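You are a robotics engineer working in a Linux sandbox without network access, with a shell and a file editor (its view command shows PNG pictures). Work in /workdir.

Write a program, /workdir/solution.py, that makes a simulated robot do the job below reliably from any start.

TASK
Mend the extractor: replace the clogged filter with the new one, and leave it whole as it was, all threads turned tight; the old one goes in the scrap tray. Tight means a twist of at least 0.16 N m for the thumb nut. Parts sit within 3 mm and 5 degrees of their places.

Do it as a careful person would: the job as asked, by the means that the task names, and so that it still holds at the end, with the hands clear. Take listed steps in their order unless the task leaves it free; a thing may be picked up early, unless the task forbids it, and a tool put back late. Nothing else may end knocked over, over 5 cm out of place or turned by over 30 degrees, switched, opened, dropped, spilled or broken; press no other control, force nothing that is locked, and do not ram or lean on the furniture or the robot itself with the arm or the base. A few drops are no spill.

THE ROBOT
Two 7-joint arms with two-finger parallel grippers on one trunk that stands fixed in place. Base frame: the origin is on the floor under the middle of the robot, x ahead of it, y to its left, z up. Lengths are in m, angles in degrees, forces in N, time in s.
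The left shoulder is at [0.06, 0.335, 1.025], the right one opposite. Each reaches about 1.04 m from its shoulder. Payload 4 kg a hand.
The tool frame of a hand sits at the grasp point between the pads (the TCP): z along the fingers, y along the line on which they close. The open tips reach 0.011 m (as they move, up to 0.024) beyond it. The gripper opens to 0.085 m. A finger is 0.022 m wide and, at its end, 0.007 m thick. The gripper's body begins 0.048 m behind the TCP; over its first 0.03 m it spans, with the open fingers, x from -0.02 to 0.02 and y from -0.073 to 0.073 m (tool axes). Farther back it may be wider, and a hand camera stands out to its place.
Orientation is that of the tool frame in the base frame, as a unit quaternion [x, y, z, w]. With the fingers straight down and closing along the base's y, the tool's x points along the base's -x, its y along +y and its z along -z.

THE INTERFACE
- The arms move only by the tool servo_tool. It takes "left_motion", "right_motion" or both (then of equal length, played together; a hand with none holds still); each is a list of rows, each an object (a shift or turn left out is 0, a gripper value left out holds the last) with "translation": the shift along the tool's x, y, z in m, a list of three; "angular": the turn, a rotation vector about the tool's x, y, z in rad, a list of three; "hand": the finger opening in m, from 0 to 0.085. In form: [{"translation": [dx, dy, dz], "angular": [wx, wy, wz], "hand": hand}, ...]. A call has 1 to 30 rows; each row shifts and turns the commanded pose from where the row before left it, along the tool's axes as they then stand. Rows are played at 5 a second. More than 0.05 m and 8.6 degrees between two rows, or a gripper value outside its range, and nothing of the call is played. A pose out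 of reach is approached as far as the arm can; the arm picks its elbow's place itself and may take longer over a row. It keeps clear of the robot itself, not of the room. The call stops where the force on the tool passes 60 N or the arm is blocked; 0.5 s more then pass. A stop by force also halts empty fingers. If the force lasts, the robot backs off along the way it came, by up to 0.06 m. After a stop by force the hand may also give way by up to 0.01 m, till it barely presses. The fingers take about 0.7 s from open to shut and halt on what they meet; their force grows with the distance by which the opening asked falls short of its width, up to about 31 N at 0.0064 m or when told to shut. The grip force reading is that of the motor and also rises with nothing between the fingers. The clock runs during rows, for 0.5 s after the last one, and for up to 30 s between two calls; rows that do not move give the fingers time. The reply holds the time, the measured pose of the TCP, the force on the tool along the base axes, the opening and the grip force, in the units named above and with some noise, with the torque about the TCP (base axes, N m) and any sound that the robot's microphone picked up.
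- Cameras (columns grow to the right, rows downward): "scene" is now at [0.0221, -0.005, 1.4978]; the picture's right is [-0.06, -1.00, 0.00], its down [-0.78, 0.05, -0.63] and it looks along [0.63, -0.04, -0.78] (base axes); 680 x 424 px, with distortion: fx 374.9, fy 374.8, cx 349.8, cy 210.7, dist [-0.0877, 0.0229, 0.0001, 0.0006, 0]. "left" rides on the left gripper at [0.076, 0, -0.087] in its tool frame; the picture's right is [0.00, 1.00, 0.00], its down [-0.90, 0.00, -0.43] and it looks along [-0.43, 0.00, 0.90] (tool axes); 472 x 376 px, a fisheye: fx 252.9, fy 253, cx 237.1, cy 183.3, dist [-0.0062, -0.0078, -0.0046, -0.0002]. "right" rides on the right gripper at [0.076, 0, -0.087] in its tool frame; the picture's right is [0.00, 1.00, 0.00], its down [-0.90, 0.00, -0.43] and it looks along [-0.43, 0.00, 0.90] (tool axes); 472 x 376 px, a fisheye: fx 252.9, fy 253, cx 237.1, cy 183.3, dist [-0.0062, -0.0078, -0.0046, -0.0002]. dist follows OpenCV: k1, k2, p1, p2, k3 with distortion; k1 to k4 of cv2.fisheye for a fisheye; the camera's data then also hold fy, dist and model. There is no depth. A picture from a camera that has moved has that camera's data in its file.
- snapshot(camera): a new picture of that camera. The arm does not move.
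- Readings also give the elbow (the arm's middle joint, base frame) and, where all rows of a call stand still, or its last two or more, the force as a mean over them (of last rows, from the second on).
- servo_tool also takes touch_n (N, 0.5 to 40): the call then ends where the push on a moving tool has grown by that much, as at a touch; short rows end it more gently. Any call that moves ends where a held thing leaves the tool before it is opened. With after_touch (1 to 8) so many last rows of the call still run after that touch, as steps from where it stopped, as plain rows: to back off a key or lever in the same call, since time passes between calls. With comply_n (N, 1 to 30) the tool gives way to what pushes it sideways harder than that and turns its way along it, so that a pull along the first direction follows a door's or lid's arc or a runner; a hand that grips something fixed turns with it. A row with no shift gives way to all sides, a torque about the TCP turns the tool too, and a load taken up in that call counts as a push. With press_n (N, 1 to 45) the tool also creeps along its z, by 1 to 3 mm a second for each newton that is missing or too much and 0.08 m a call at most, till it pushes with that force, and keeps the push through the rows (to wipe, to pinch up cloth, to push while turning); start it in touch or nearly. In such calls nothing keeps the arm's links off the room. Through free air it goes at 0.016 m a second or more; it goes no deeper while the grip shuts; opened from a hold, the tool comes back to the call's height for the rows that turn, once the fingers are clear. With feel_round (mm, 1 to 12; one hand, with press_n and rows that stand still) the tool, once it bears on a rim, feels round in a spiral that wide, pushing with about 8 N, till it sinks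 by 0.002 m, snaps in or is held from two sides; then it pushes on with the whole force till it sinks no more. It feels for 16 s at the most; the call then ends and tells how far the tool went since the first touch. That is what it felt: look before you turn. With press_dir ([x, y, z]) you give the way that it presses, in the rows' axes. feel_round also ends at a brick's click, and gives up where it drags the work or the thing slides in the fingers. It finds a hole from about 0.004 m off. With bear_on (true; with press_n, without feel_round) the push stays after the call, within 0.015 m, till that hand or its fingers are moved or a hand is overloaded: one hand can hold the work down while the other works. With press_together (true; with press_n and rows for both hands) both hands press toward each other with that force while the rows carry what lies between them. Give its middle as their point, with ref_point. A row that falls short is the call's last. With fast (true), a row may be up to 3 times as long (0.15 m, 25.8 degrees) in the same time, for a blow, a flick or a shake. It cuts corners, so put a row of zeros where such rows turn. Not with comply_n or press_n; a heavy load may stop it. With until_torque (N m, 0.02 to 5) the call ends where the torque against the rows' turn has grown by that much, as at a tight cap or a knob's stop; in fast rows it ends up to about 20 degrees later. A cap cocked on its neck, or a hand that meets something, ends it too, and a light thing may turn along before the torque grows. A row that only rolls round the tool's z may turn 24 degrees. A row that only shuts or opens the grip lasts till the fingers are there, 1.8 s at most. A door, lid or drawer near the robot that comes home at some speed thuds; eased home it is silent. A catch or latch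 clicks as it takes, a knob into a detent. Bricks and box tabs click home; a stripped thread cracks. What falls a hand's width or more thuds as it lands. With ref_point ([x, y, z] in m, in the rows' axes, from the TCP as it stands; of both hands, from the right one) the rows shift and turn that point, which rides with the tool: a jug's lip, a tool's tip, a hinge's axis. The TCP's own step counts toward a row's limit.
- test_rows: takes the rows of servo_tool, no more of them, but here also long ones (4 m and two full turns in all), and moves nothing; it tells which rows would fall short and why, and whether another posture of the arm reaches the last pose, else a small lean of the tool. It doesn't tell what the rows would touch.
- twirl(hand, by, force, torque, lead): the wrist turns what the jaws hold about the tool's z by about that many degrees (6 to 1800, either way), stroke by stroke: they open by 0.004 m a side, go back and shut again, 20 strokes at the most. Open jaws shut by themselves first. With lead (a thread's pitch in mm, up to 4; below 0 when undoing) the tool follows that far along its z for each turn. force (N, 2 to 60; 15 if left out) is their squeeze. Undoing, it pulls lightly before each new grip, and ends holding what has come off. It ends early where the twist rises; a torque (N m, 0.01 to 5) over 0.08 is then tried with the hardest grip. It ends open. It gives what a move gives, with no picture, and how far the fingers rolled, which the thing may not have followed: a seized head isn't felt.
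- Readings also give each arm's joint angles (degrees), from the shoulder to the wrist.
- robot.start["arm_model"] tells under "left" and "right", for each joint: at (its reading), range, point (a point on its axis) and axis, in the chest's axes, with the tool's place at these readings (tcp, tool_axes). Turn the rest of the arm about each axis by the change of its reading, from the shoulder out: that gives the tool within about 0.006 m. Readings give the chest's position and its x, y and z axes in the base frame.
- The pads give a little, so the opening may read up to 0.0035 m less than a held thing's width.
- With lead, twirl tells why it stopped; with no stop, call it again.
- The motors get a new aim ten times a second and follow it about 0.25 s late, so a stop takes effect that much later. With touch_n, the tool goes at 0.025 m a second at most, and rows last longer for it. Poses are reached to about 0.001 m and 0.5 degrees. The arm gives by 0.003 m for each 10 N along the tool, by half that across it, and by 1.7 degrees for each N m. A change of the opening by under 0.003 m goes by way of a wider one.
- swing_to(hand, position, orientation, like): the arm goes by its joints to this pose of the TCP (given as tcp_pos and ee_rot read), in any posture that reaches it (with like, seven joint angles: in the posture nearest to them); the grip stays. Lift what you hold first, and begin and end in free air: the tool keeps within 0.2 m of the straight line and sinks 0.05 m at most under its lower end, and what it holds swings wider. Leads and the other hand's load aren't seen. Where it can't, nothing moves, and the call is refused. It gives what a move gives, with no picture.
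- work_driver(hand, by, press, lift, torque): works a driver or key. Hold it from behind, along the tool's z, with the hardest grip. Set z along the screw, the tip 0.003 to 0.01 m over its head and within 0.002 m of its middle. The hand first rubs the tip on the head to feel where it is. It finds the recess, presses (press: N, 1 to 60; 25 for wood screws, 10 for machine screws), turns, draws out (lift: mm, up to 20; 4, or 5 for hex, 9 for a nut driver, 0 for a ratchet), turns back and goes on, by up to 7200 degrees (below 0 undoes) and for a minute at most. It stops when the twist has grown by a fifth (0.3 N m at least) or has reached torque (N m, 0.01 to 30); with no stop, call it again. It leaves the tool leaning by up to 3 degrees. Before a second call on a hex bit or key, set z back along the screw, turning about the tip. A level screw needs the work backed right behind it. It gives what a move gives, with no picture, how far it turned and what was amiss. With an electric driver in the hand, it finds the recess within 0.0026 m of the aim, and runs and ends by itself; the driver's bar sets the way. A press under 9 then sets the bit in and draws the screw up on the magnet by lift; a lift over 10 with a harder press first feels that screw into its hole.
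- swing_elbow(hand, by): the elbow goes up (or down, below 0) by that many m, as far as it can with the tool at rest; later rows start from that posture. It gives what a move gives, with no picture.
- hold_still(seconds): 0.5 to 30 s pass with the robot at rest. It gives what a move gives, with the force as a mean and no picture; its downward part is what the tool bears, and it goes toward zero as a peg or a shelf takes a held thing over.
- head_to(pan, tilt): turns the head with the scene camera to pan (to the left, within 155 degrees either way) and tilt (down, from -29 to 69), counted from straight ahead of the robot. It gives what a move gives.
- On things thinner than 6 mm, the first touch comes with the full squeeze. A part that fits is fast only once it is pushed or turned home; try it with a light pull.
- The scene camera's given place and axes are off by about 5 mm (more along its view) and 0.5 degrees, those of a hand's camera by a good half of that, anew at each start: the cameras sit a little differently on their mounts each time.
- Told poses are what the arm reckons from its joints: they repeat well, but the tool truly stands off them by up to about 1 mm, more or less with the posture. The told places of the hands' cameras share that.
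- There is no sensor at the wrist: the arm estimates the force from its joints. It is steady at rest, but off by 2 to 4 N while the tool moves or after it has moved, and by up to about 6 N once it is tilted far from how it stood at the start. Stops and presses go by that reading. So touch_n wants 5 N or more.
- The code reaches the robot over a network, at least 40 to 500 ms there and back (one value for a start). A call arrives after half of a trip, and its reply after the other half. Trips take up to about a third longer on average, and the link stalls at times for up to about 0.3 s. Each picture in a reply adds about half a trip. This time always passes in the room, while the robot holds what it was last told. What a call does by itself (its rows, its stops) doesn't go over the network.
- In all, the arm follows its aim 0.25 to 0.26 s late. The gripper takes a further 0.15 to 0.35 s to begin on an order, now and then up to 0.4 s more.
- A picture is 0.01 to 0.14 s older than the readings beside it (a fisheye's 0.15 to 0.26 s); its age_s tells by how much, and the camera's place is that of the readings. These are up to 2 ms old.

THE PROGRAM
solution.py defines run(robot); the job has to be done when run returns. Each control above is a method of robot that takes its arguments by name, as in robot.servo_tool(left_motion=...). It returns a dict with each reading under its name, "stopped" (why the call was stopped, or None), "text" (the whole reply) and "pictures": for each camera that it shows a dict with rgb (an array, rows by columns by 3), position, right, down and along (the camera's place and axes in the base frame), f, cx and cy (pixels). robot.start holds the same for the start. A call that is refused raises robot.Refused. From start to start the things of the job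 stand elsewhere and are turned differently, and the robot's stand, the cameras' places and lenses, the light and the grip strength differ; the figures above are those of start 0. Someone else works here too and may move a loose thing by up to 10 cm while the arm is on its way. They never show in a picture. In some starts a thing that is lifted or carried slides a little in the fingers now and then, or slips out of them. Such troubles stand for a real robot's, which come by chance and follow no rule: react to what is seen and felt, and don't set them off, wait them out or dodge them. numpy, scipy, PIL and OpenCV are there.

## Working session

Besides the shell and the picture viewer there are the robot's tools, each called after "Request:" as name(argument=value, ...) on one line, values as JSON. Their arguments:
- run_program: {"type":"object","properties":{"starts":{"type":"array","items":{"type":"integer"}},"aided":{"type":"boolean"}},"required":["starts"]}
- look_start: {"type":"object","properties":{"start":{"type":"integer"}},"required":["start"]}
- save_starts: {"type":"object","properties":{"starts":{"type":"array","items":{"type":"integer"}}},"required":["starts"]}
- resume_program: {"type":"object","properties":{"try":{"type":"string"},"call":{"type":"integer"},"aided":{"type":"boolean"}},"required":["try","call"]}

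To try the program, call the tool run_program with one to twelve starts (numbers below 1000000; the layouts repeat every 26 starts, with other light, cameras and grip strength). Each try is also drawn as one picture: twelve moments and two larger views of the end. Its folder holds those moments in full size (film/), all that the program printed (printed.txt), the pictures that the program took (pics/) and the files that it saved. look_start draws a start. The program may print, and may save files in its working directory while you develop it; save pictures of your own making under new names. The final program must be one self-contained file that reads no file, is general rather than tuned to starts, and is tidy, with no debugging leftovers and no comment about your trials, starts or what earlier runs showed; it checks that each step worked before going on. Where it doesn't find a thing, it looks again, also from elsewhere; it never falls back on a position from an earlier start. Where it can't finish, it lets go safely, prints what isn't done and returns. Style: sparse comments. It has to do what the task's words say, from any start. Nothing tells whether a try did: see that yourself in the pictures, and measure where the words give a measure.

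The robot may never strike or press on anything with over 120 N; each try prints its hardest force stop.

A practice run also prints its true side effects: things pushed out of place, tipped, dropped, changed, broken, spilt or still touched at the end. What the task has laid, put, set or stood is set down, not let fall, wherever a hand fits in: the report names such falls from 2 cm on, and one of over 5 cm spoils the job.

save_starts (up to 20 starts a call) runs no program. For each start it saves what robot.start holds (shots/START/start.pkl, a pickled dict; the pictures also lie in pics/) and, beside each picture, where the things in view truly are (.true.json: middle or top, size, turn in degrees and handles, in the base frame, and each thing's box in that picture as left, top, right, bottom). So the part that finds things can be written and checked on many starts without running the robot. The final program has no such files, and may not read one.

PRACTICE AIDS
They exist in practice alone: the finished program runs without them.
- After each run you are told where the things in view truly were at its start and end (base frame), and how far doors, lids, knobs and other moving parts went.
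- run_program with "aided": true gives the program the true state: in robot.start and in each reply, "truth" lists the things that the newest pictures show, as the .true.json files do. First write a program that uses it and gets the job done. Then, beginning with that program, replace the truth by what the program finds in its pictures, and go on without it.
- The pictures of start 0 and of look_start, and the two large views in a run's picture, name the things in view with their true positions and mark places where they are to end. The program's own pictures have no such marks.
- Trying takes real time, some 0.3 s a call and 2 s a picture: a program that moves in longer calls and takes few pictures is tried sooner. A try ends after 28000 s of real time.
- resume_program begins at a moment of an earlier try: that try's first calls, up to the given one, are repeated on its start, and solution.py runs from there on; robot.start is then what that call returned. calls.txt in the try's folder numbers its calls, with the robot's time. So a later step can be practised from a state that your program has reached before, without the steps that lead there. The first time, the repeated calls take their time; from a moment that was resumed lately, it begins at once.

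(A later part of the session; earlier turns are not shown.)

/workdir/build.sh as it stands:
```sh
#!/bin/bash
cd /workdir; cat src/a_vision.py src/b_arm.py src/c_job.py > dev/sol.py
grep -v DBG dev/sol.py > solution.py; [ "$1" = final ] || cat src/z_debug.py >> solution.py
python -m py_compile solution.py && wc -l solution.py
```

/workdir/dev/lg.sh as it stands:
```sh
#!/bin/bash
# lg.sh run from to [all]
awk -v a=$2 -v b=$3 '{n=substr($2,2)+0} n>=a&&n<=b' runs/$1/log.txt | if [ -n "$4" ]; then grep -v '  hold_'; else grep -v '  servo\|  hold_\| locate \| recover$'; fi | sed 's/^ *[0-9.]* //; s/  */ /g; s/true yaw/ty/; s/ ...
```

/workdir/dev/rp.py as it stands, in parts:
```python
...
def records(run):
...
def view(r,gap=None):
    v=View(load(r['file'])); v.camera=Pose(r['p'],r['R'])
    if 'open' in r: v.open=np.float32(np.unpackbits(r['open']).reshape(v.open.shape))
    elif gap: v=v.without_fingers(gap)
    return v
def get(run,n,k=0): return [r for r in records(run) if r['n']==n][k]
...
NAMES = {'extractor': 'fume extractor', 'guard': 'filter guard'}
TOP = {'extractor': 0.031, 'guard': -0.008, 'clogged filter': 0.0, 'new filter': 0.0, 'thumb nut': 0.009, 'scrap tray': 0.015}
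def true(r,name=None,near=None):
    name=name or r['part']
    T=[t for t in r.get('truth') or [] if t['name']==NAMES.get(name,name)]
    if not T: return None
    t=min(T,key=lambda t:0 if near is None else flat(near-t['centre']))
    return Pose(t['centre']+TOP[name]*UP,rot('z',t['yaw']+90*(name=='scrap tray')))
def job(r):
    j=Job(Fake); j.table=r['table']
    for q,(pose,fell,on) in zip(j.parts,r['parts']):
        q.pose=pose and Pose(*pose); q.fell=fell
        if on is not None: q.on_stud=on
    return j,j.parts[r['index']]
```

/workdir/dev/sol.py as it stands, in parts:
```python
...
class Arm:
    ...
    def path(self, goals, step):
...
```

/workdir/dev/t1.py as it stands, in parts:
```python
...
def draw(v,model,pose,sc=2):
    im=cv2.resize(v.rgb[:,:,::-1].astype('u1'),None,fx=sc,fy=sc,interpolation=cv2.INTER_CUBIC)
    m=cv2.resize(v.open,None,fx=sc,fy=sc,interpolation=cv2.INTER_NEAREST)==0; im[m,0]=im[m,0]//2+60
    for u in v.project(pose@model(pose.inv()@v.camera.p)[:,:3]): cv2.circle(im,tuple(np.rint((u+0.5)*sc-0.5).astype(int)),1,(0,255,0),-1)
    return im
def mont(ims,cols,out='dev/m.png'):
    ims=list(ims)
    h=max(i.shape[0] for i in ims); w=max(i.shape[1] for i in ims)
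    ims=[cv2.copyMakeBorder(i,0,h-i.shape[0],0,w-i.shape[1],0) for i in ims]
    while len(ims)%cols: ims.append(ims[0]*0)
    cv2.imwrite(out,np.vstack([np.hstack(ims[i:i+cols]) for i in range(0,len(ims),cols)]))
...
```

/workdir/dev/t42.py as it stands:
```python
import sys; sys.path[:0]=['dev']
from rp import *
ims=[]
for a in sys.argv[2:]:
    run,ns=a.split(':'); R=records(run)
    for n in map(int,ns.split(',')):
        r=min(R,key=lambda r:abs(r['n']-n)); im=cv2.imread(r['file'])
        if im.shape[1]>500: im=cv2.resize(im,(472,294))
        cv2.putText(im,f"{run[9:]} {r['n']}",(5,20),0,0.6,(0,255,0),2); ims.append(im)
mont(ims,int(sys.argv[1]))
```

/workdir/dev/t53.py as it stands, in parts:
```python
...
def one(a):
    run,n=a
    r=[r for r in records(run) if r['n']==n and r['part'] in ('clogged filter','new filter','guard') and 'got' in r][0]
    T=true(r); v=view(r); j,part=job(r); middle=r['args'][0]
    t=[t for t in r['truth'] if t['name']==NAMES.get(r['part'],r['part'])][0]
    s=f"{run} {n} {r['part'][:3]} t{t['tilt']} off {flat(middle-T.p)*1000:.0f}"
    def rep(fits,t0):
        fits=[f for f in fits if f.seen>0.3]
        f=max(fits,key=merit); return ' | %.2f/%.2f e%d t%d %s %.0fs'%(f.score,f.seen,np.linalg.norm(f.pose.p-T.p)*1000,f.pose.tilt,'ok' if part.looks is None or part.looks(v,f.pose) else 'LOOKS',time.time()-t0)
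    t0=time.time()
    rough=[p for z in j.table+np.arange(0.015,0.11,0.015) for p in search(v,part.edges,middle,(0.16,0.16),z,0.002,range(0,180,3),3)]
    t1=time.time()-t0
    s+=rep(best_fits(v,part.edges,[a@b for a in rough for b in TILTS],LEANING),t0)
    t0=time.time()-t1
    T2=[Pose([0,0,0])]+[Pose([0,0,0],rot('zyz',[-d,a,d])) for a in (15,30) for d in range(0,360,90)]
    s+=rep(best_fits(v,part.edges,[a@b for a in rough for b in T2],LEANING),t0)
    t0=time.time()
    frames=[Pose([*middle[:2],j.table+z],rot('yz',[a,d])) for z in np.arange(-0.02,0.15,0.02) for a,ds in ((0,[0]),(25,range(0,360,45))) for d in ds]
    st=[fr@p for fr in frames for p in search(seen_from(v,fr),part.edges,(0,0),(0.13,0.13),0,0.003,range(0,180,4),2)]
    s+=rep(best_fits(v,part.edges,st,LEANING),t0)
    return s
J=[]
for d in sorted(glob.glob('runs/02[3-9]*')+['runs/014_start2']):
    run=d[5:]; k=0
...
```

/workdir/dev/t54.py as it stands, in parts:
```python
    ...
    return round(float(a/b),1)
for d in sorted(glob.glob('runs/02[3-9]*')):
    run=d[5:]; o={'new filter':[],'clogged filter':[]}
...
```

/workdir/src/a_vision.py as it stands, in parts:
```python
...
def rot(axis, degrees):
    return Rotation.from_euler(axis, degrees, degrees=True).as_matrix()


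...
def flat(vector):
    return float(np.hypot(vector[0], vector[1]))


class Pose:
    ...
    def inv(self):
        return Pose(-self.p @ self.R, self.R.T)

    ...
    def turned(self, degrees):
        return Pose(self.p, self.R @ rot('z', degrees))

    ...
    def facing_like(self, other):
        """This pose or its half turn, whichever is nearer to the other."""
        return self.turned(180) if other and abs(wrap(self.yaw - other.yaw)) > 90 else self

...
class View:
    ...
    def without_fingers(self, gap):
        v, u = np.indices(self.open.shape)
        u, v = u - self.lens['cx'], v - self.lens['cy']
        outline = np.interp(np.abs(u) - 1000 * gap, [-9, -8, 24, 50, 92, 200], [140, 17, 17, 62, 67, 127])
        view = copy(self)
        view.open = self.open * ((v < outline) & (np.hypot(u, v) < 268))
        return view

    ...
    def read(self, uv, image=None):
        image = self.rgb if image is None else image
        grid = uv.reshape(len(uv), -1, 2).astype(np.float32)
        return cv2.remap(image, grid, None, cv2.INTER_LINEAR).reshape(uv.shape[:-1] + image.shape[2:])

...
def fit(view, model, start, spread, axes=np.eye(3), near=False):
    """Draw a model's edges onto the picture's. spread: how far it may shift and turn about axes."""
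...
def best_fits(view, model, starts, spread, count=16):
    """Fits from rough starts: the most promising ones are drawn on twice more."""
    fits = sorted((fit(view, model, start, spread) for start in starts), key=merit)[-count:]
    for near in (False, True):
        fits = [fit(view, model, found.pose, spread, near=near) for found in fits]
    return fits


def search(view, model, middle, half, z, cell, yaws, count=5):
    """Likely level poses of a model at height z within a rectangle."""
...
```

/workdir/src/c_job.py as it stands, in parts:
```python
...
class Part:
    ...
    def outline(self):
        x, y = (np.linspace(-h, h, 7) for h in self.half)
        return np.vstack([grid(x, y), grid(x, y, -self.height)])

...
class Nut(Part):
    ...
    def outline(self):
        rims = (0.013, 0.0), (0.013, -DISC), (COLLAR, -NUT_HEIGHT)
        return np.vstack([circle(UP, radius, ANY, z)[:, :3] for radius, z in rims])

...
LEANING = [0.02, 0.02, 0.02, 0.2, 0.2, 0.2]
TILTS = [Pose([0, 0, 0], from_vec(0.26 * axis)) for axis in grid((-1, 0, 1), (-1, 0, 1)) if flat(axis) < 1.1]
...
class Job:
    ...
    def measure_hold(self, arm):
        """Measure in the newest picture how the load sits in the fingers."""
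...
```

```bash
cd /workdir && python dev/t42.py 3 025_start3:135,138,153 025_start7:426 025_start12:140,150; ls runs/025_start3/pics | head -80 | tr '\n' ' '
```

```text
000_left.json 000_left.png 000_right.json 000_right.png 000_scene.json 000_scene.png 005_scene.json 005_scene.png 009_right.json 009_right.png 013_right.json 013_right.png 025_left.json 025_left.png 029_left.json 029_left.png 033_left.json 033_left.png 038_left.json 038_left.png 043_left.json 043_left.png 052_left.json 052_left.png 061_left.json 061_left.png 068_left.json 068_left.png 075_left.json 075_left.png 079_left.json 079_left.png 088_left.json 088_left.png 093_right.json 093_right.png 098_right.json 098_right.png 102_right.json 102_right.png 110_right.json 110_right.png 116_right.json 116_right.png 124_right.json 124_right.png 131_right.json 131_right.png 135_right.json 135_right.png 144_right.json 144_right.png 147_right.json 147_right.png 151_right.json 151_right.png 159_right.json 159_right.png 164_right.json 164_right.png 168_right.json 168_right.png 172_right.json 172_right.png 184_right.json 184_right.png 188_right.json 188_right.png 197_right.json 197_right.png 202_right.json 202_right.png 207_right.json 207_right.png 218_right.json 218_right.png 222_right.json 222_right.png 231_right.json 231_right.png 
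```

View /workdir/dev/m.png

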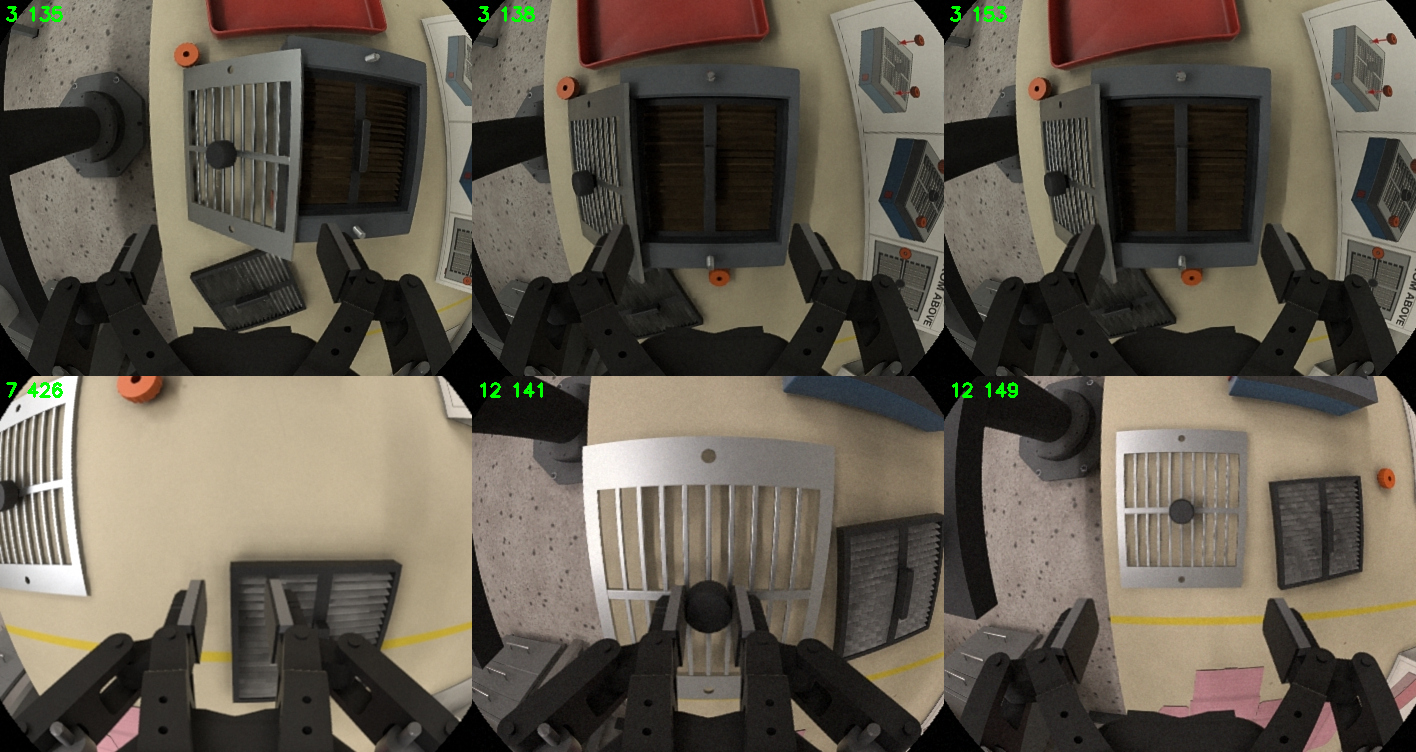

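```bash
cd /workdir && ./build.sh >/dev/null && cat > dev/t57.py <<'E'
import sys; sys.path[:0]=['dev']
from rp import *
import time
from multiprocessing import Pool
cv2.setNumThreads(1)
def seen_from(v,frame):
    w=copy(v); w.camera=frame.inv()@v.camera; return w
def one(a):
    run,n=a
    r=[r for r in records(run) if r['n']==n and r['part'] in ('clogged filter','new filter','guard') and 'got' in r][0]
    T=true(r); v=view(r); j,part=job(r); middle=r['args'][0]
    t=[t for t in r['truth'] if t['name']==NAMES.get(r['part'],r['part'])][0]
    s=f"{run} {n} {r['part'][:3]} t{t['tilt']} off {flat(middle-T.p)*1000:.0f}"
    def rep(fits,t0):
        fits=[f for f in fits if f.seen>0.3]
        f=max(fits,key=merit); return ' | %.2f/%.2f e%d t%d %s %.0fs'%(f.score,f.seen,np.linalg.norm(f.pose.p-T.p)*1000,f.pose.tilt,'ok' if part.looks is None or part.looks(v,f.pose) else 'LOOKS',time.time()-t0)
    t0=time.time()
    rough=[p for z in j.table+np.arange(0.015,0.11,0.015) for p in search(v,part.edges,middle,(0.16,0.16),z,0.002,range(0,180,3),3)]
    s+=rep(best_fits(v,part.edges,[a@b for a in rough for b in TILTS],LEANING),t0)
    # leaning against a side of the housing
    t0=time.time()
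    H=j.housing.pose
    st=[]
    for side in range(0,360,90):
        rim=H.turned(side)@Pose([j.housing.half[side//90%2],0,0])
        for a in (35,45,55):
            fr=rim@Pose([0,0,0],rot('y',a))@Pose([0.06,0,part.height])
            st+=[fr@p for p in search(seen_from(v,fr),part.edges,(0,0),(0.03,0.09),0,0.002,range(0,180,3),2)]
    s+=rep(best_fits(v,part.edges,st,LEANING),t0)
    return s
J=[]
for d in sorted(glob.glob('runs/02[3-9]*')+['runs/014_start2']):
    run=d[5:]; k=0
    for r in records(run):
        if 'parts' in r and r['part'] in ('clogged filter','new filter','guard') and r['parts'][r['index']][1] and 'scene' not in r['file'] and not r['args'][2]:
            T=true(r); t=[t for t in r['truth'] if t['name']==NAMES.get(r['part'],r['part'])]
            if T and 5<t[0]['tilt']<90 and (flat(T.p-r['parts'][0][0][0])>0.05 or r['part']=='guard') and k<7: J.append((run,r['n'])); k+=1
with Pool(2) as P:
    for o in P.imap(one,J): print(o,flush=True)
E
time python dev/t57.py
```

```text
014_start2 162 clo t17 off 77 | 0.90/1.00 e1 t17 ok 10s | 0.63/1.00 e257 t52 LOOKS 6s
014_start2 168 clo t17 off 11 | 0.90/1.00 e1 t17 ok 10s | 0.63/0.74 e261 t51 LOOKS 6s
014_start2 190 clo t18 off 3 | 0.91/1.00 e2 t17 ok 11s | 0.53/0.82 e279 t57 LOOKS 6s
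014_start2 207 clo t18 off 5 | 0.94/1.00 e1 t17 ok 10s | 0.55/0.88 e302 t55 LOOKS 5s
014_start2 222 clo t18 off 5 | 0.93/1.00 e1 t17 ok 9s | 0.56/0.90 e302 t55 LOOKS 5s
014_start2 241 clo t17 off 3 | 0.95/1.00 e1 t17 ok 11s | 0.75/0.65 e261 t50 LOOKS 6s
014_start2 260 clo t18 off 1 | 0.94/1.00 e1 t17 ok 9s | 0.61/0.76 e251 t51 LOOKS 5s
024_start12 224 clo t14 off 64 | 0.83/0.90 e0 t14 ok 10s | 0.54/0.87 e286 t55 LOOKS 5s
024_start12 227 clo t14 off 0 | 0.78/1.00 e1 t13 ok 9s | 0.33/1.00 e20 t36 ok 5s
024_start12 869 gua t14 off 5 | 0.90/0.84 e1 t13 ok 7s | 0.84/0.64 e147 t52 ok 4s
024_start19 185 clo t26 off 15 | 0.72/0.95 e1 t25 ok 9s | 0.71/0.39 e262 t49 LOOKS 5s
024_start19 197 clo t26 off 1 | 0.66/1.00 e1 t26 ok 9s | 0.58/0.64 e175 t55 LOOKS 5s
024_start19 203 clo t26 off 1 | 0.63/1.00 e3 t25 ok 9s | 0.71/0.35 e289 t46 LOOKS 5s
024_start19 206 clo t26 off 1 | 0.57/1.00 e13 t26 LOOKS 9s | 0.45/0.60 e25 t5 ok 5s
024_start19 209 clo t26 off 1 | 0.66/1.00 e1 t25 ok 9s | 0.65/0.92 e250 t49 LOOKS 5s
024_start19 212 clo t26 off 1 | 0.68/1.00 e2 t26 ok 9s | 0.78/0.32 e237 t41 LOOKS 5s
024_start19 215 clo t26 off 1 | 0.69/1.00 e1 t25 ok 8s | 0.78/0.33 e193 t51 LOOKS 5s
024_start9 201 clo t34 off 30 | 0.64/0.59 e213 t0 LOOKS 9s | 0.63/0.94 e0 t34 ok 5s
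024_start9 207 clo t34 off 30 | 0.58/0.61 e210 t10 LOOKS 9s | 0.61/0.84 e1 t33 LOOKS 5s
024_start9 210 clo t34 off 30 | 0.84/0.94 e0 t34 ok 9s | 0.84/0.94 e0 t34 ok 5s
024_start9 213 clo t34 off 1 | 0.74/1.00 e0 t34 ok 9s | 0.74/1.00 e0 t34 ok 5s
024_start9 323 new t14 off 59 | 0.78/1.00 e1 t13 ok 7s | 0.86/0.40 e131 t75 LOOKS 3s
024_start9 326 new t14 off 1 | 0.78/0.94 e1 t13 ok 6s | 0.72/1.00 e218 t32 LOOKS 3s
025_start19 191 clo t18 off 38 | 0.83/0.96 e0 t18 ok 9s | 0.68/0.47 e316 t46 LOOKS 5s
025_start19 194 clo t18 off 1 | 0.90/1.00 e1 t18 ok 8s | 0.83/0.30 e313 t35 LOOKS 5s
025_start3 135 gua t41 off 20 | 0.63/0.92 e122 t0 ok 7s | 0.93/1.00 e214 t47 ok 4s
025_start3 138 gua t41 off 117 | 0.61/0.91 e123 t0 ok 7s | 0.92/0.47 e218 t55 ok 4s
025_start3 153 gua t41 off 118 | 0.61/0.92 e122 t0 ok 7s | 0.86/0.48 e218 t55 ok 4s
025_start3 165 gua t41 off 119 | 0.64/0.92 e115 t0 ok 7s | 0.79/0.76 e125 t55 ok 4s
025_start3 184 gua t41 off 119 | 0.60/0.90 e123 t0 ok 8s | 0.79/0.70 e118 t55 ok 4s
025_start3 196 gua t41 off 119 | 0.62/0.90 e123 t0 ok 7s | 0.73/0.72 e131 t55 ok 4s
025_start3 208 gua t41 off 118 | 0.58/0.91 e123 t0 ok 7s | 0.73/0.66 e120 t55 ok 4s
real	3m34.429s
user	6m8.016s
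sys	0m51.957s
```

```bash
cd /workdir && python - <<'E'
s=open('dev/t57.py').read()
s=s.replace("fits=[f for f in fits if f.seen>0.3]\n","fits=[f for f in fits if f.seen>0.3 and (f.pose@part.outline())[:,2].min()>j.table-0.005] or fits[:1]\n")
s=s.replace("""    s+=rep(best_fits(v,part.edges,[a@b for a in rough for b in TILTS],LEANING),t0)
""","")
s=s.replace("""    rough=[p for z in j.table+np.arange(0.015,0.11,0.015) for p in search(v,part.edges,middle,(0.16,0.16),z,0.002,range(0,180,3),3)]
""","")
s=s.replace("""        for a in (35,45,55):
""","""        if (v.camera.p-rim.p)@rim.R[:,0]<-0.03: continue
        for a in (35,45,55):
""")
s=s.replace("if T and 5<t[0]['tilt']<90","if T and 30<t[0]['tilt']<90")
s=s.replace("fits=[f for f in fits if f.seen>0.3 and","if not fits: return ' none'\n        fits=[f for f in fits if f.seen>0.3 and")
open('dev/t57.py','w').write(s)
E
time python dev/t57.py; W=200 dev/lg.sh 025_start3 125 170
```

```text
024_start9 201 clo t34 off 30 none
024_start9 207 clo t34 off 30 | 0.59/0.51 e218 t52 LOOKS 1s
024_start9 210 clo t34 off 30 | 0.84/0.94 e0 t34 ok 1s
024_start9 213 clo t34 off 1 | 0.74/1.00 e0 t34 ok 2s
025_start3 135 gua t41 off 20 | 0.87/1.00 e5 t40 ok 1s
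025_start3 138 gua t41 off 117 none
025_start3 153 gua t41 off 118 none
025_start3 165 gua t41 off 119 none
025_start3 184 gua t41 off 119 none
025_start3 196 gua t41 off 119 none
025_start3 208 gua t41 off 118 none
#126 take_up right guard
#130 hold guard change [0.1, 0.3, 0.4] [-0.0, 0.5, 0.1] 0.81 31 [698.8, -6.8, 871.7] y89.8 t0.6 ERR [0.8, -0.9, 0.7] ty -90.0 tilt 0
#130 set_down right [550.4, -43.3, 744.4] y90.0 t0.0 
#130 hover right [550.4, -43.3, 744.4] y90.0 t0.0 
#132 DROP guard from [-105.6, -27.9, 53.4] at #132
#132 !! hover Setback('dropped')
#135 sight guard [698.1, -4.9, 819.8] y89.8 t0.0 ['0.64/0.92'] others ['0.58', '0.58'] 159 ERR [116.1, 12.1, 35.8] ty -90.0 tilt 41
#138 sight guard [699.3, -4.6, 819.3] y89.8 t0.0 ['0.61/0.91'] others ['0.59', '0.59'] 159 ERR [117.3, 12.4, 35.3] ty -90.0 tilt 41
#138 pick right guard
#142 sight guard [699.2, -4.7, 820.3] y89.9 t0.1 ['0.61/0.66'] others ['0.54', '0.48'] 22 ERR [117.2, 12.3, 36.3] ty -90.0 tilt 41
#149 !! pick Setback('the fingers did not close on the guard')
#153 sight guard [699.3, -4.9, 819.4] y89.8 t0.0 ['0.61/0.91'] others ['0.50', '0.50'] 159 ERR [117.3, 12.1, 35.4] ty -90.0 tilt 41
#153 pick right guard
#157 sight guard [700.5, -4.9, 818.1] y89.8 t0.0 ['0.59/0.76'] others ['0.50', '0.48'] 22 ERR [118.5, 12.1, 34.1] ty -90.0 tilt 41
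#161 !! pick Setback('the fingers did not close on the guard')
#165 sight guard [691.1, -4.7, 819.3] y89.8 t0.0 ['0.63/0.92'] others ['0.62', '0.62'] 159 ERR [109.1, 12.3, 35.3] ty -90.0 tilt 41
#165 pick right guard
#169 sight guard [700.2, -5.3, 818.9] y89.9 t0.1 ['0.59/0.82'] others ['0.51', '0.51'] 22 ERR [118.2, 11.7, 34.9] ty -90.0 tilt 41
real	0m4.376s
user	0m6.882s
sys	0m0.167s
```

```bash
cd /workdir && cat src/z_debug.py; W=170 dev/lg.sh 023_start46 130 200
```

```text
import pickle, sys, traceback
_LOG = open('log.txt', 'w'); _S = {'t': 0, 'n': 0, 'truth': None, 'k': 0}
def _w(*a): print('%6.1f #%d' % (_S['t'], _S['n']), *a, file=_LOG, flush=True)
def _mm(p): return np.round(np.asarray(p) * 1000, 1).tolist()
def _ps(p): return 'None' if p is None else '%s y%.1f t%.1f' % (_mm(p.p), p.yaw, p.tilt)
class _Robot:
    def __init__(s, r): s.r = r; s.start = r.start; s.Refused = r.Refused
    def __getattr__(s, name):
        def f(**kw):
            _S['n'] += 1
            if _S['t'] > 3500: raise SystemError('too long')
            rep = getattr(s.r, name)(**kw)
            _S['t'] = rep.get('clock', _S['t']); _S['truth'] = rep.get('truth') or _S['truth']
            if name != 'snapshot':
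                side = kw.get('hand') or ('left' if 'left_motion' in kw else 'right' if 'right_motion' in kw else None)
                if side:
                    rows = kw.get(side + '_motion', [])
                    if rows != [STILL]:
                        tip = Pose(rep[side + '_tcp_pos'], Rotation.from_quat(rep[side + '_ee_rot']).as_matrix()) @ TIP
                        _w('   ', name[:5], side[0], len(rows), {k: v for k, v in kw.items() if 'motion' not in k and k not in ('hand', 'press_dir')} or '', _mm(tip.p), 'q3,7', rep[side + '_joint angles'][2], rep[side + '_joint angles'][6], 'f', rep[side + '_contact_force'], 'tz', rep[side + '_torque'][2], 'gap', rep[side + '_finger_gap'], rep[side + '_grip_force'], (rep['stopped'] or '').replace('the force on the tool changed by as much as was asked', 'touch').split('; the commanded')[0], [(k, v) for k, v in rep.items() if not k.startswith(('left_', 'right_', 'chest', 'head', 'text', 'stopped', 'clock', 'truth', 'pictures', 'left joints', 'right joints', 'stops so'))] or '')
            return rep
        return f
_NAMES = {'extractor': 'fume extractor', 'guard': 'filter guard'}
_TOP = {'extractor': 0.031, 'guard': -0.008, 'clogged filter': 0.0, 'new filter': 0.0, 'thumb nut': 0.009, 'scrap tray': 0.015}
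def _err(part, pose):
    T = [t for t in _S['truth'] or [] if t['name'] == _NAMES.get(part.name, part.name)]
    if not T or pose is None: return ''
    t = min(T, key=lambda t: flat(pose.p - t['centre']))
    return 'ERR %s true yaw %s tilt %s' % (_mm(pose.p - t['centre'] - _TOP[part.name] * pose.R[:, 2]), t['yaw'], t.get('tilt'))
_fits = []
_fit0 = fit
def fit(*a, **k):
    f = _fit0(*a, **k); _fits.append(f); return f
def _dump(tag, view, **k):
    pickle.dump(dict(n=_S['n'], p=view.camera.p, R=view.camera.R, **k), open('views.pkl', 'ab'))
_sight0 = Job.sight
def _sight(s, view, part, middle, half, *more):
    state = dict(parts=[(None if q.pose is None else (q.pose.p, q.pose.R), q.fell, getattr(q, 'on_stud', None)) for q in s.parts], index=s.parts.index(part), args=(middle, half, *more), open=np.packbits(view.open > 0), truth=_S['truth'])
    n0 = len(_fits) if _S['k'] else 0; del _fits[n0:]; _S['k'] += 1
    try: pose = _sight0(s, view, part, middle, half, *more)
    finally: _S['k'] -= 1
    top = sorted(_fits, key=lambda f: -f.score); mine = [f for f in _fits if pose is not None and np.allclose(f.pose.p, pose.p)]
    _w('  sight', part.name, _ps(pose), ['%.2f/%.2f' % (f.score, f.seen) for f in mine[:1]], 'others', ['%.2f' % f.score for f in top if pose is None or flat(f.pose.p - pose.p) > 0.002 or abs(wrap(f.pose.yaw - pose.yaw, 180)) > 5][:2], len(_fits), _err(part, pose))
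    if _S['k']: del _fits[n0:]
    _dump('sight', view, part=part.name, last=None if part.pose is None else (part.pose.p, part.pose.R), table=s.table, got=None if pose is None else (pose.p, pose.R), **state)
    return pose
Job.sight = _sight
_hold0 = Job.measure_hold
def _hold(s, arm):
    view = arm.view
    del _fits[:]; before = arm.tip @ arm.held
    _dump('hold', view, part=arm.load.name, tip=(arm.tip.p, arm.tip.R), held=(arm.held.p, arm.held.R), gap=arm.gap, truth=_S['truth'])
    try: _hold0(s, arm)
    finally:
        now = arm.tip @ arm.held
        _w('  hold', arm.load.name, 'change', _mm((now.p - before.p) @ arm.tip.R), np.round(np.degrees(to_vec(now.R @ before.R.T) @ arm.tip.R), 1).tolist(), '%.2f' % max(f.score for f in _fits), len(_fits), _ps(now), _err(arm.load, now))
Job.measure_hold = _hold
_kept0 = Job.pleats_kept
_corr0 = np.corrcoef
def _kept(s, arm):
    _dump('hold', arm.view, part=arm.load.name, tip=(arm.tip.p, arm.tip.R), held=(arm.held.p, arm.held.R), gap=arm.gap, truth=_S['truth'])
    m = []
    def corr(*a): c = _corr0(*a); m.append(c[0, 1]); return c
    np.corrcoef = corr
    k = _kept0(s, arm); np.corrcoef = _corr0
    _w('  pleats', k, np.round(m[8:11], 2), 'max %.2f' % max(m), _ps(arm.tip @ arm.held), _err(arm.load, arm.tip @ arm.held))
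    return k
Job.pleats_kept = _kept
def _trace(name):
    f0 = getattr(Job, name)
    def f(s, *a, **k):
        _w(name, *[getattr(x, 'name', None) or getattr(x, 'side', None) or (_ps(x) if isinstance(x, Pose) else '') for x in a])
        try: r = f0(s, *a, **k)
        except Exception as e:
            if not getattr(e, 'told', 0): _w('!!', name, repr(e)); e.told = 1
            raise
        if name == 'calibrate': _w('  camera', _mm(a[0].camera_place), 'table', s.table, 'shift', _mm(s.scene_shift), _ps(s.guard.pose))
        if name in ('nut_rise',): _w('  ->', name, r)
        return r
    setattr(Job, name, f)
for _n in 'survey calibrate feel_level locate pick take_up release hover set_down fit_onto unscrew tighten nut_rise recover find_nut'.split(): _trace(_n)
_run0 = run
def run(robot):
    try: _run0(_Robot(robot))
    except Exception: _w(traceback.format_exc()); raise
#130 sight guard [647.6, -5.2, 822.0] y89.9 t0.0 ['0.83/0.73'] others ['0.57', '0.56'] 22 ERR [-0.4, -0.2, -0.0] ty -90.0 tilt 0
#133 take_up right guard
#137 hold guard change [0.1, 0.0, -0.2] [0.0, -0.1, -0.2] 0.83 1 [647.8, -5.3, 871.6] y89.9 t0.1 ERR [-0.2, -0.3, 0.6] ty -90.0 tilt 0
#137 set_down right [491.8, -58.9, 743.8] y90.0 t0.0 
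#137 hover right [491.8, -58.9, 743.8] y90.0 t0.0 
#140 hold guard change [-0.0, 0.0, -0.1] [-0.0, -0.1, 0.1] 0.87 1 [491.3, -58.4, 779.4] y89.9 t0.4 ERR [0.3, -0.4, 0.3] ty -90.0 tilt 0
#143 release right
#148 sight guard [491.6, -58.6, 744.2] y90.0 t0.0 ['0.86/1.00'] others ['0.69', '0.60'] 22 ERR [-0.4, 0.4, 0.2] ty -90.0 tilt 0
#152 sight extractor [648.1, -4.7, 817.9] y89.5 t0.0 ['0.90/0.88'] others ['0.82', '0.65'] 12 ERR [0.1, 0.3, -0.1] ty -90.0 tilt 0
#152 sight old [648.1, -4.7, 803.9] y89.5 t0.0 [] others [] 1 ERR [0.1, 0.3, -0.1] ty -90.0 tilt 0
#152 pick left old
#156 sight extractor [647.8, -4.6, 818.1] y89.6 t0.1 ['0.85/0.66'] others ['0.66', '0.66'] 12 ERR [-0.2, 0.4, 0.1] ty -90.0 tilt 0
#156 sight old [647.8, -4.6, 804.1] y89.6 t0.0 [] others [] 1 ERR [-0.2, 0.4, 0.1] ty -90.0 tilt 0
#159 take_up left old
#163 hold old change [-0.2, -0.0, 0.3] [0.0, 0.3, 0.1] 0.89 1 [647.7, -4.1, 872.0] y89.5 t0.2 ERR [-0.3, 0.9, -1.0] ty -90.0 tilt 0
#166 sight scrap tray [601.0, 203.8, 768.8] y11.3 t0.0 ['0.97/0.61'] others ['0.89', '0.89'] 12 ERR [0.0, -0.2, -1.2] ty -79.0 tilt 0
#166 set_down left [589.2, 201.5, 755.8] y11.3 t0.0 
#166 hover left [589.2, 201.5, 755.8] y11.3 t0.0 
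#169 hold old change [0.1, 0.2, -0.3] [-0.0, 0.0, -0.0] 0.87 1 [589.8, 201.6, 792.0] y101.1 t0.4 ERR [-0.2, 0.6, -0.0] ty -79.0 tilt 0
#172 release left
#177 sight extractor None [] others ['0.38', '0.37'] 12 
#177 sight old [590.2, 201.0, 755.9] y101.6 t0.0 ['0.88/1.00'] others ['0.59', '0.58'] 12 ERR [0.2, -0.0, -0.1] ty -78.0 tilt 0
#180 sight scrap tray [600.9, 204.3, 769.0] y11.2 t0.0 ['0.98/0.93'] others ['0.60', '0.60'] 12 ERR [-0.1, 0.3, -1.0] ty -79.0 tilt 0
#184 sight extractor None [] others ['0.63', '0.57'] 12 
#184 sight new filter [592.9, -229.7, 751.7] y145.2 t0.0 ['0.92/1.00'] others ['0.57', '0.56'] 12 ERR [-0.1, 0.3, -0.3] ty -35.0 tilt 0
#184 pick right new filter [647.8, -4.6, 804.1] y89.6 t0.0
#188 sight new filter [593.6, -229.4, 751.8] y145.3 t0.0 ['0.84/0.74'] others ['0.76', '0.76'] 12 ERR [0.6, 0.6, -0.2] ty -35.0 tilt 0
#191 take_up right new filter
#194 hold new filter change [-13.4, 0.0, 7.5] [0.0, -0.0, 0.1] 0.94 31 [603.3, -236.3, 772.8] y145.1 t0.1 ERR [9.3, -6.3, -0.2] ty -35.0 tilt 0
#194 fit_onto right extractor 
#198 sight extractor [647.7, -5.1, 817.7] y89.9 t0.0 ['0.88/0.63'] others ['0.77', '0.70'] 12 ERR [-0.3, -0.1, -0.3] ty -90.0 tilt 0
#198 pleats True [0.32 0.71 0.05] max 0.71 [543.3, -16.6, 864.5] y90.2 t0.4 ERR [0.3, -11.6, -0.5] ty -90.0 tilt 0
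```

```bash
cd /workdir && W=190 dev/lg.sh 023_start46 188 240 all; python dev/t42.py 3 023_start46:188,194,198,166,169,180
```

```text
#188 sight new filter [593.6, -229.4, 751.8] y145.3 t0.0 ['0.84/0.74'] others ['0.76', '0.76'] 12 ERR [0.6, 0.6, -0.2] ty -35.0 tilt 0
#189 servo r 2 [593.3, -229.6, 773.2] q3,7 -66.7 101.0 f [0.2, -0.3, 0.6] tz -0.08 gap 0.0295 0.0 
#190 servo r 9 {'touch_n': 7} [593.7, -229.2, 755.1] q3,7 -66.7 100.3 f [0.4, -0.2, 0.7] tz 0.0 gap 0.0295 0.1 
#191 servo r 1 [593.7, -229.4, 754.3] q3,7 -66.6 100.3 f [1.1, 0.0, 0.3] tz -0.07 gap 0.0079 28.4 
#191 take_up right new filter
#192 servo r 9 {'touch_n': 12} [593.4, -229.2, 784.8] q3,7 -67.7 101.1 f [1.3, -0.1, -1.8] tz 0.01 gap 0.0079 28.7 
#194 hold new filter change [-13.4, 0.0, 7.5] [0.0, -0.0, 0.1] 0.94 31 [603.3, -236.3, 772.8] y145.1 t0.1 ERR [9.3, -6.3, -0.2] ty -35.0 tilt 0
#194 fit_onto right extractor 
#194 locate right extractor
#195 servo r 6 [593.0, -229.8, 875.9] q3,7 -71.5 103.6 f [0.5, -0.7, -1.1] tz -0.2 gap 0.0079 29.7 
#196 servo r 11 [543.1, -4.2, 876.5] q3,7 -58.9 30.5 f [0.7, -0.8, -2.0] tz 0.06 gap 0.0079 28.4 
#198 sight extractor [647.7, -5.1, 817.7] y89.9 t0.0 ['0.88/0.63'] others ['0.77', '0.70'] 12 ERR [-0.3, -0.1, -0.3] ty -90.0 tilt 0
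#198 pleats True [0.32 0.71 0.05] max 0.71 [543.3, -16.6, 864.5] y90.2 t0.4 ERR [0.3, -11.6, -0.5] ty -90.0 tilt 0
#199 servo r 8 [647.2, 6.9, 863.9] q3,7 -56.6 44.3 f [1.1, 1.0, -1.0] tz 0.15 gap 0.0079 28.4 
#201 pleats True [0.25 0.8 0.09] max 0.80 [647.1, -5.1, 852.2] y90.1 t0.2 ERR [0.1, -12.1, -0.8] ty -90.0 tilt 0
#202 servo r 3 [647.9, 7.3, 861.4] q3,7 -56.4 43.9 f [1.2, -0.9, -1.2] tz 0.03 gap 0.0079 29.4 
#203 servo r 21 {'touch_n': 6} [648.2, 7.4, 851.1] q3,7 -56.0 43.7 f [1.5, -0.3, -1.0] tz -0.18 gap 0.0 23.2 row 6 : the held thing left the tool 
#204 !! fit_onto Setback('the new filter slipped out of the fingers')
#204 recover
#205 servo r 1 [648.2, 7.5, 851.0] q3,7 -56.0 43.7 f [1.5, 0.1, -0.8] tz -0.14 gap 0.0139 0.1 
#206 servo r 3 [648.1, 7.6, 876.7] q3,7 -56.1 44.6 f [1.8, 0.3, -0.3] tz -0.09 gap 0.0139 0.0 
#206 locate right new filter
#207 servo r 2 [647.8, -14.9, 875.9] q3,7 -57.4 45.7 f [1.1, 0.6, -1.4] tz 0.05 gap 0.0852 0.1 
#209 sight extractor [647.7, -5.4, 818.0] y89.9 t0.0 ['0.74/0.85'] others ['0.60', '0.60'] 12 ERR [-0.3, -0.4, -0.0] ty -90.0 tilt 0
#209 sight new filter [647.7, -5.4, 804.0] y89.9 t0.0 [] others [] 1 ERR [-0.3, -7.4, -14.0] ty -91.0 tilt 13
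#209 pick right new filter [647.7, -5.4, 804.0] y89.9 t0.0
#210 servo r 2 [648.5, -4.9, 875.3] q3,7 -55.7 44.4 f [0.1, 0.3, 0.3] tz -0.28 gap 0.03 0.0 
#211 servo r 6 {'touch_n': 12} [646.8, -5.5, 825.3] q3,7 -54.1 43.4 f [1.1, -0.1, 0.0] tz -0.07 gap 0.03 0.1 
#213 sight extractor [647.7, -5.3, 817.9] y89.9 t0.0 ['0.73/0.66'] others ['0.64', '0.58'] 12 ERR [-0.3, -0.3, -0.1] ty -90.0 tilt 0
#213 sight new filter [647.7, -5.3, 803.9] y89.9 t0.0 [] others [] 1 ERR [-0.3, -7.3, -14.1] ty -91.0 tilt 13
#214 servo r 2 [648.0, -5.2, 825.4] q3,7 -56.2 43.5 f [1.2, -1.6, -0.2] tz 0.02 gap 0.03 0.0 
#215 servo r 3 [648.1, -5.7, 825.5] q3,7 -55.9 43.2 f [0.5, -1.2, -0.8] tz -0.07 gap 0.03 0.1 
#216 servo r 3 [646.8, -4.8, 825.6] q3,7 -55.8 43.0 f [1.0, -0.8, 0.2] tz -0.03 gap 0.03 0.0 
#217 servo r 3 [648.6, -5.1, 825.5] q3,7 -55.7 42.7 f [0.3, 0.6, -0.6] tz -0.1 gap 0.03 0.1 
#218 servo r 9 {'touch_n': 7} [648.0, -5.5, 814.3] q3,7 -55.1 42.5 f [0.9, -1.7, 0.8] tz -0.08 gap 0.03 0.1 row 8 : touch 
#219 servo r 4 {'touch_n': 7} [648.4, -5.2, 814.4] q3,7 -55.0 42.6 f [0.6, -1.7, 0.7] tz -0.01 gap 0.03 0.2 row 4 : touch 
#219 !! pick Setback('the fingers do not get down beside the new filter')
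#219 recover
#220 servo r 1 [648.3, -5.2, 814.4] q3,7 -54.9 42.6 f [0.6, -0.9, -0.3] tz -0.02 gap 0.0379 0.0 
#221 servo r 5 [648.2, -5.6, 875.8] q3,7 -55.5 44.6 f [1.4, -0.7, -0.8] tz 0.01 gap 0.0379 0.0 
#221 locate right new filter
#222 servo r 2 [647.5, -24.2, 875.7] q3,7 -56.9 45.8 f [1.8, -0.3, -1.3] tz -0.01 gap 0.0847 0.1 
#224 sight extractor [647.6, -5.1, 817.8] y90.0 t0.0 ['0.70/0.87'] others ['0.62', '0.62'] 12 ERR [-0.4, -0.1, -0.2] ty -90.0 tilt 0
#224 sight new filter [647.6, -5.1, 803.8] y90.0 t0.0 [] others [] 1 ERR [-0.4, -8.1, -14.2] ty -90.0 tilt 14
#224 pick right new filter [647.6, -5.1, 803.8] y90.0 t0.0
#225 servo r 2 [647.3, -5.1, 875.6] q3,7 -55.0 45.2 f [-0.1, -0.1, -0.9] tz 0.03 gap 0.0305 0.1 
#226 servo r 7 {'touch_n': 12} [648.1, -5.6, 825.2] q3,7 -55.1 43.5 f [0.9, 0.4, 1.0] tz 0.0 gap 0.03 0.1 
#228 sight extractor [647.8, -5.1, 818.0] y89.9 t0.0 ['0.72/0.65'] others ['0.66', '0.61'] 12 ERR [-0.2, -0.1, 0.0] ty -90.0 tilt 0
#228 sight new filter [648.0, 3.0, 816.3] y89.9 t14.2 ['0.57/0.80'] others ['0.66', '0.66'] 134 ERR [-0.0, -0.0, -1.7] ty -90.0 tilt 14
#229 servo r 4 [647.7, -5.2, 875.9] q3,7 -55.5 45.4 f [1.1, 0.4, -1.4] tz 0.19 gap 0.0305 0.1 
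#230 servo r 3 [649.1, -3.1, 875.2] q3,7 -63.8 47.3 f [1.5, 0.2, -1.7] tz 0.16 gap 0.03 0.1 
#231 servo r 5 {'touch_n': 12} [647.4, -2.2, 837.7] q3,7 -62.4 47.9 f [2.3, -0.5, -1.1] tz 0.0 gap 0.0305 0.0 
#233 sight extractor [647.9, -5.2, 817.9] y89.9 t0.0 ['0.65/0.61'] others ['0.61', '0.60'] 12 ERR [-0.1, -0.2, -0.1] ty -90.0 tilt 0
#233 sight new filter [648.1, 3.7, 814.4] y-180.0 t13.4 ['0.56/0.71'] others ['0.59', '0.58'] 134 ERR [0.1, 0.7, -3.6] ty -90.0 tilt 14
#234 servo r 3 [647.5, -1.8, 875.6] q3,7 -63.1 48.4 f [0.5, -0.3, -2.3] tz 0.0 gap 0.0305 0.0 
#235 servo r 15 [648.4, -1.3, 875.4] q3,7 -38.4 -42.8 f [0.3, -0.4, -1.1] tz -0.09 gap 0.0305 0.0 
#236 servo r 6 {'touch_n': 12} [648.3, -1.7, 835.9] q3,7 -36.6 -43.5 f [1.0, -0.7, -0.6] tz -0.12 gap 0.0305 0.0 
#237 servo r 9 {'touch_n': 7} [648.7, 0.3, 829.5] q3,7 -36.3 -43.2 f [0.9, -0.9, -0.5] tz -0.11 gap 0.03 0.0 row 6 : touch 
#238 servo r 1 [648.3, 0.2, 830.1] q3,7 -36.3 -43.3 f [1.2, -0.6, -0.1] tz -0.08 gap 0.0 18.9 
#239 servo r 1 [648.3, 0.7, 830.5] q3,7 -36.3 -43.3 f [1.7, -0.7, 1.5] tz 0.01 gap 0.0276 0.1 
#239 !! pick Setback('the fingers did not close on the new filter')
#239 recover
#240 servo r 1 [648.1, -0.7, 829.4] q3,7 -36.3 -43.3 f [0.6, -0.2, -0.3] tz -0.08 gap 0.0377 0.2 
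```

View /workdir/dev/m.png

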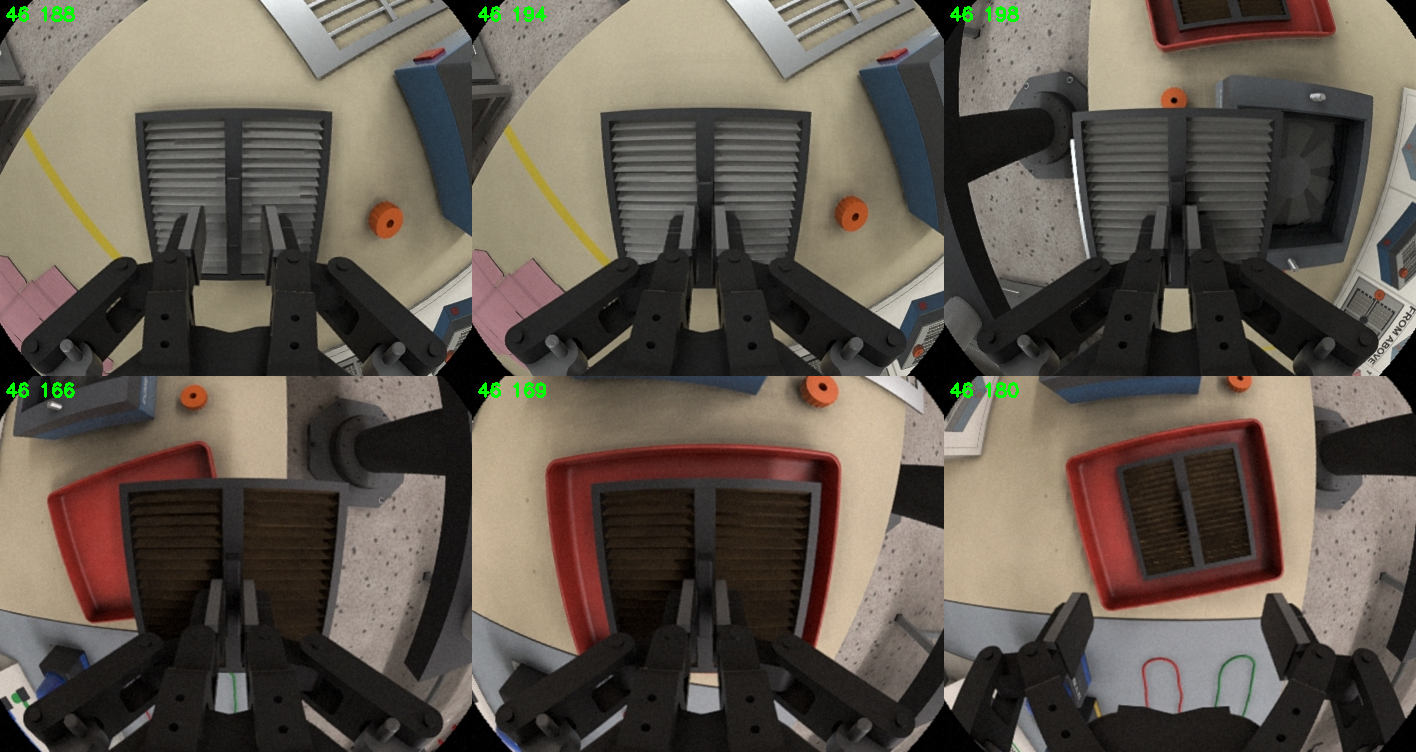

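```bash
cd /workdir && cat > dev/t58.py <<'E'
import sys; sys.path[:0]=['dev']
from rp import *
r=[r for r in records('023_start46') if r['n']==194][0]
j=Job(Fake); j.table=0.74; arm=j.right
arm.tip=Pose(*r['tip']); arm.held=arm.grasped=Pose(*r['held']); arm.gap=r['gap']; arm.load=j.new; arm.view=view(r)
before=arm.tip@arm.held
j.measure_hold(arm); now=arm.tip@arm.held
T=true(r); print([t for t in r['truth'] if t['name']=='new filter'])
print(before.p,now.p,T.p,arm.tip.p,arm.tip.tilt)
v=arm.view.without_fingers(arm.gap)
for P in (before,now,T.facing_like(now)):
    f=fit(v,j.new.edges,P,[0.005,0.001,0.005,0.001,0.15,0.01],arm.tip.R); print(f.score,f.seen,f.pose.p,f.pose.tilt)
mont([draw(v,j.new.edges,P,2)[100:700,150:800] for P in (before,now,T)],3)
E
python dev/t58.py
```

```text
[{'name': 'new filter', 'centre': [0.594, -0.23, 0.773], 'size': [0.118, 0.118, 0.024], 'yaw': -35.0, 'tilt': 0, 'foot_top_z': [0.761, 0.785]}]
[ 0.59321091 -0.22926286  0.78206212] [ 0.60329944 -0.23627186  0.77278231] [ 0.594 -0.23   0.773] [ 0.59325791 -0.22928531  0.78462632] 172.12526723182273
0.6108756507157885 0.5760869565217391 [ 0.59468145 -0.23020263  0.77389089] 8.226878060029742
0.9448665739896405 0.5434782608695652 [ 0.60330654 -0.23628059  0.77270131] 0.13429385408198002
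0.8453395657596662 0.5706521739130435 [ 0.59371649 -0.22961556  0.77279035] 0.1518456120887156
```

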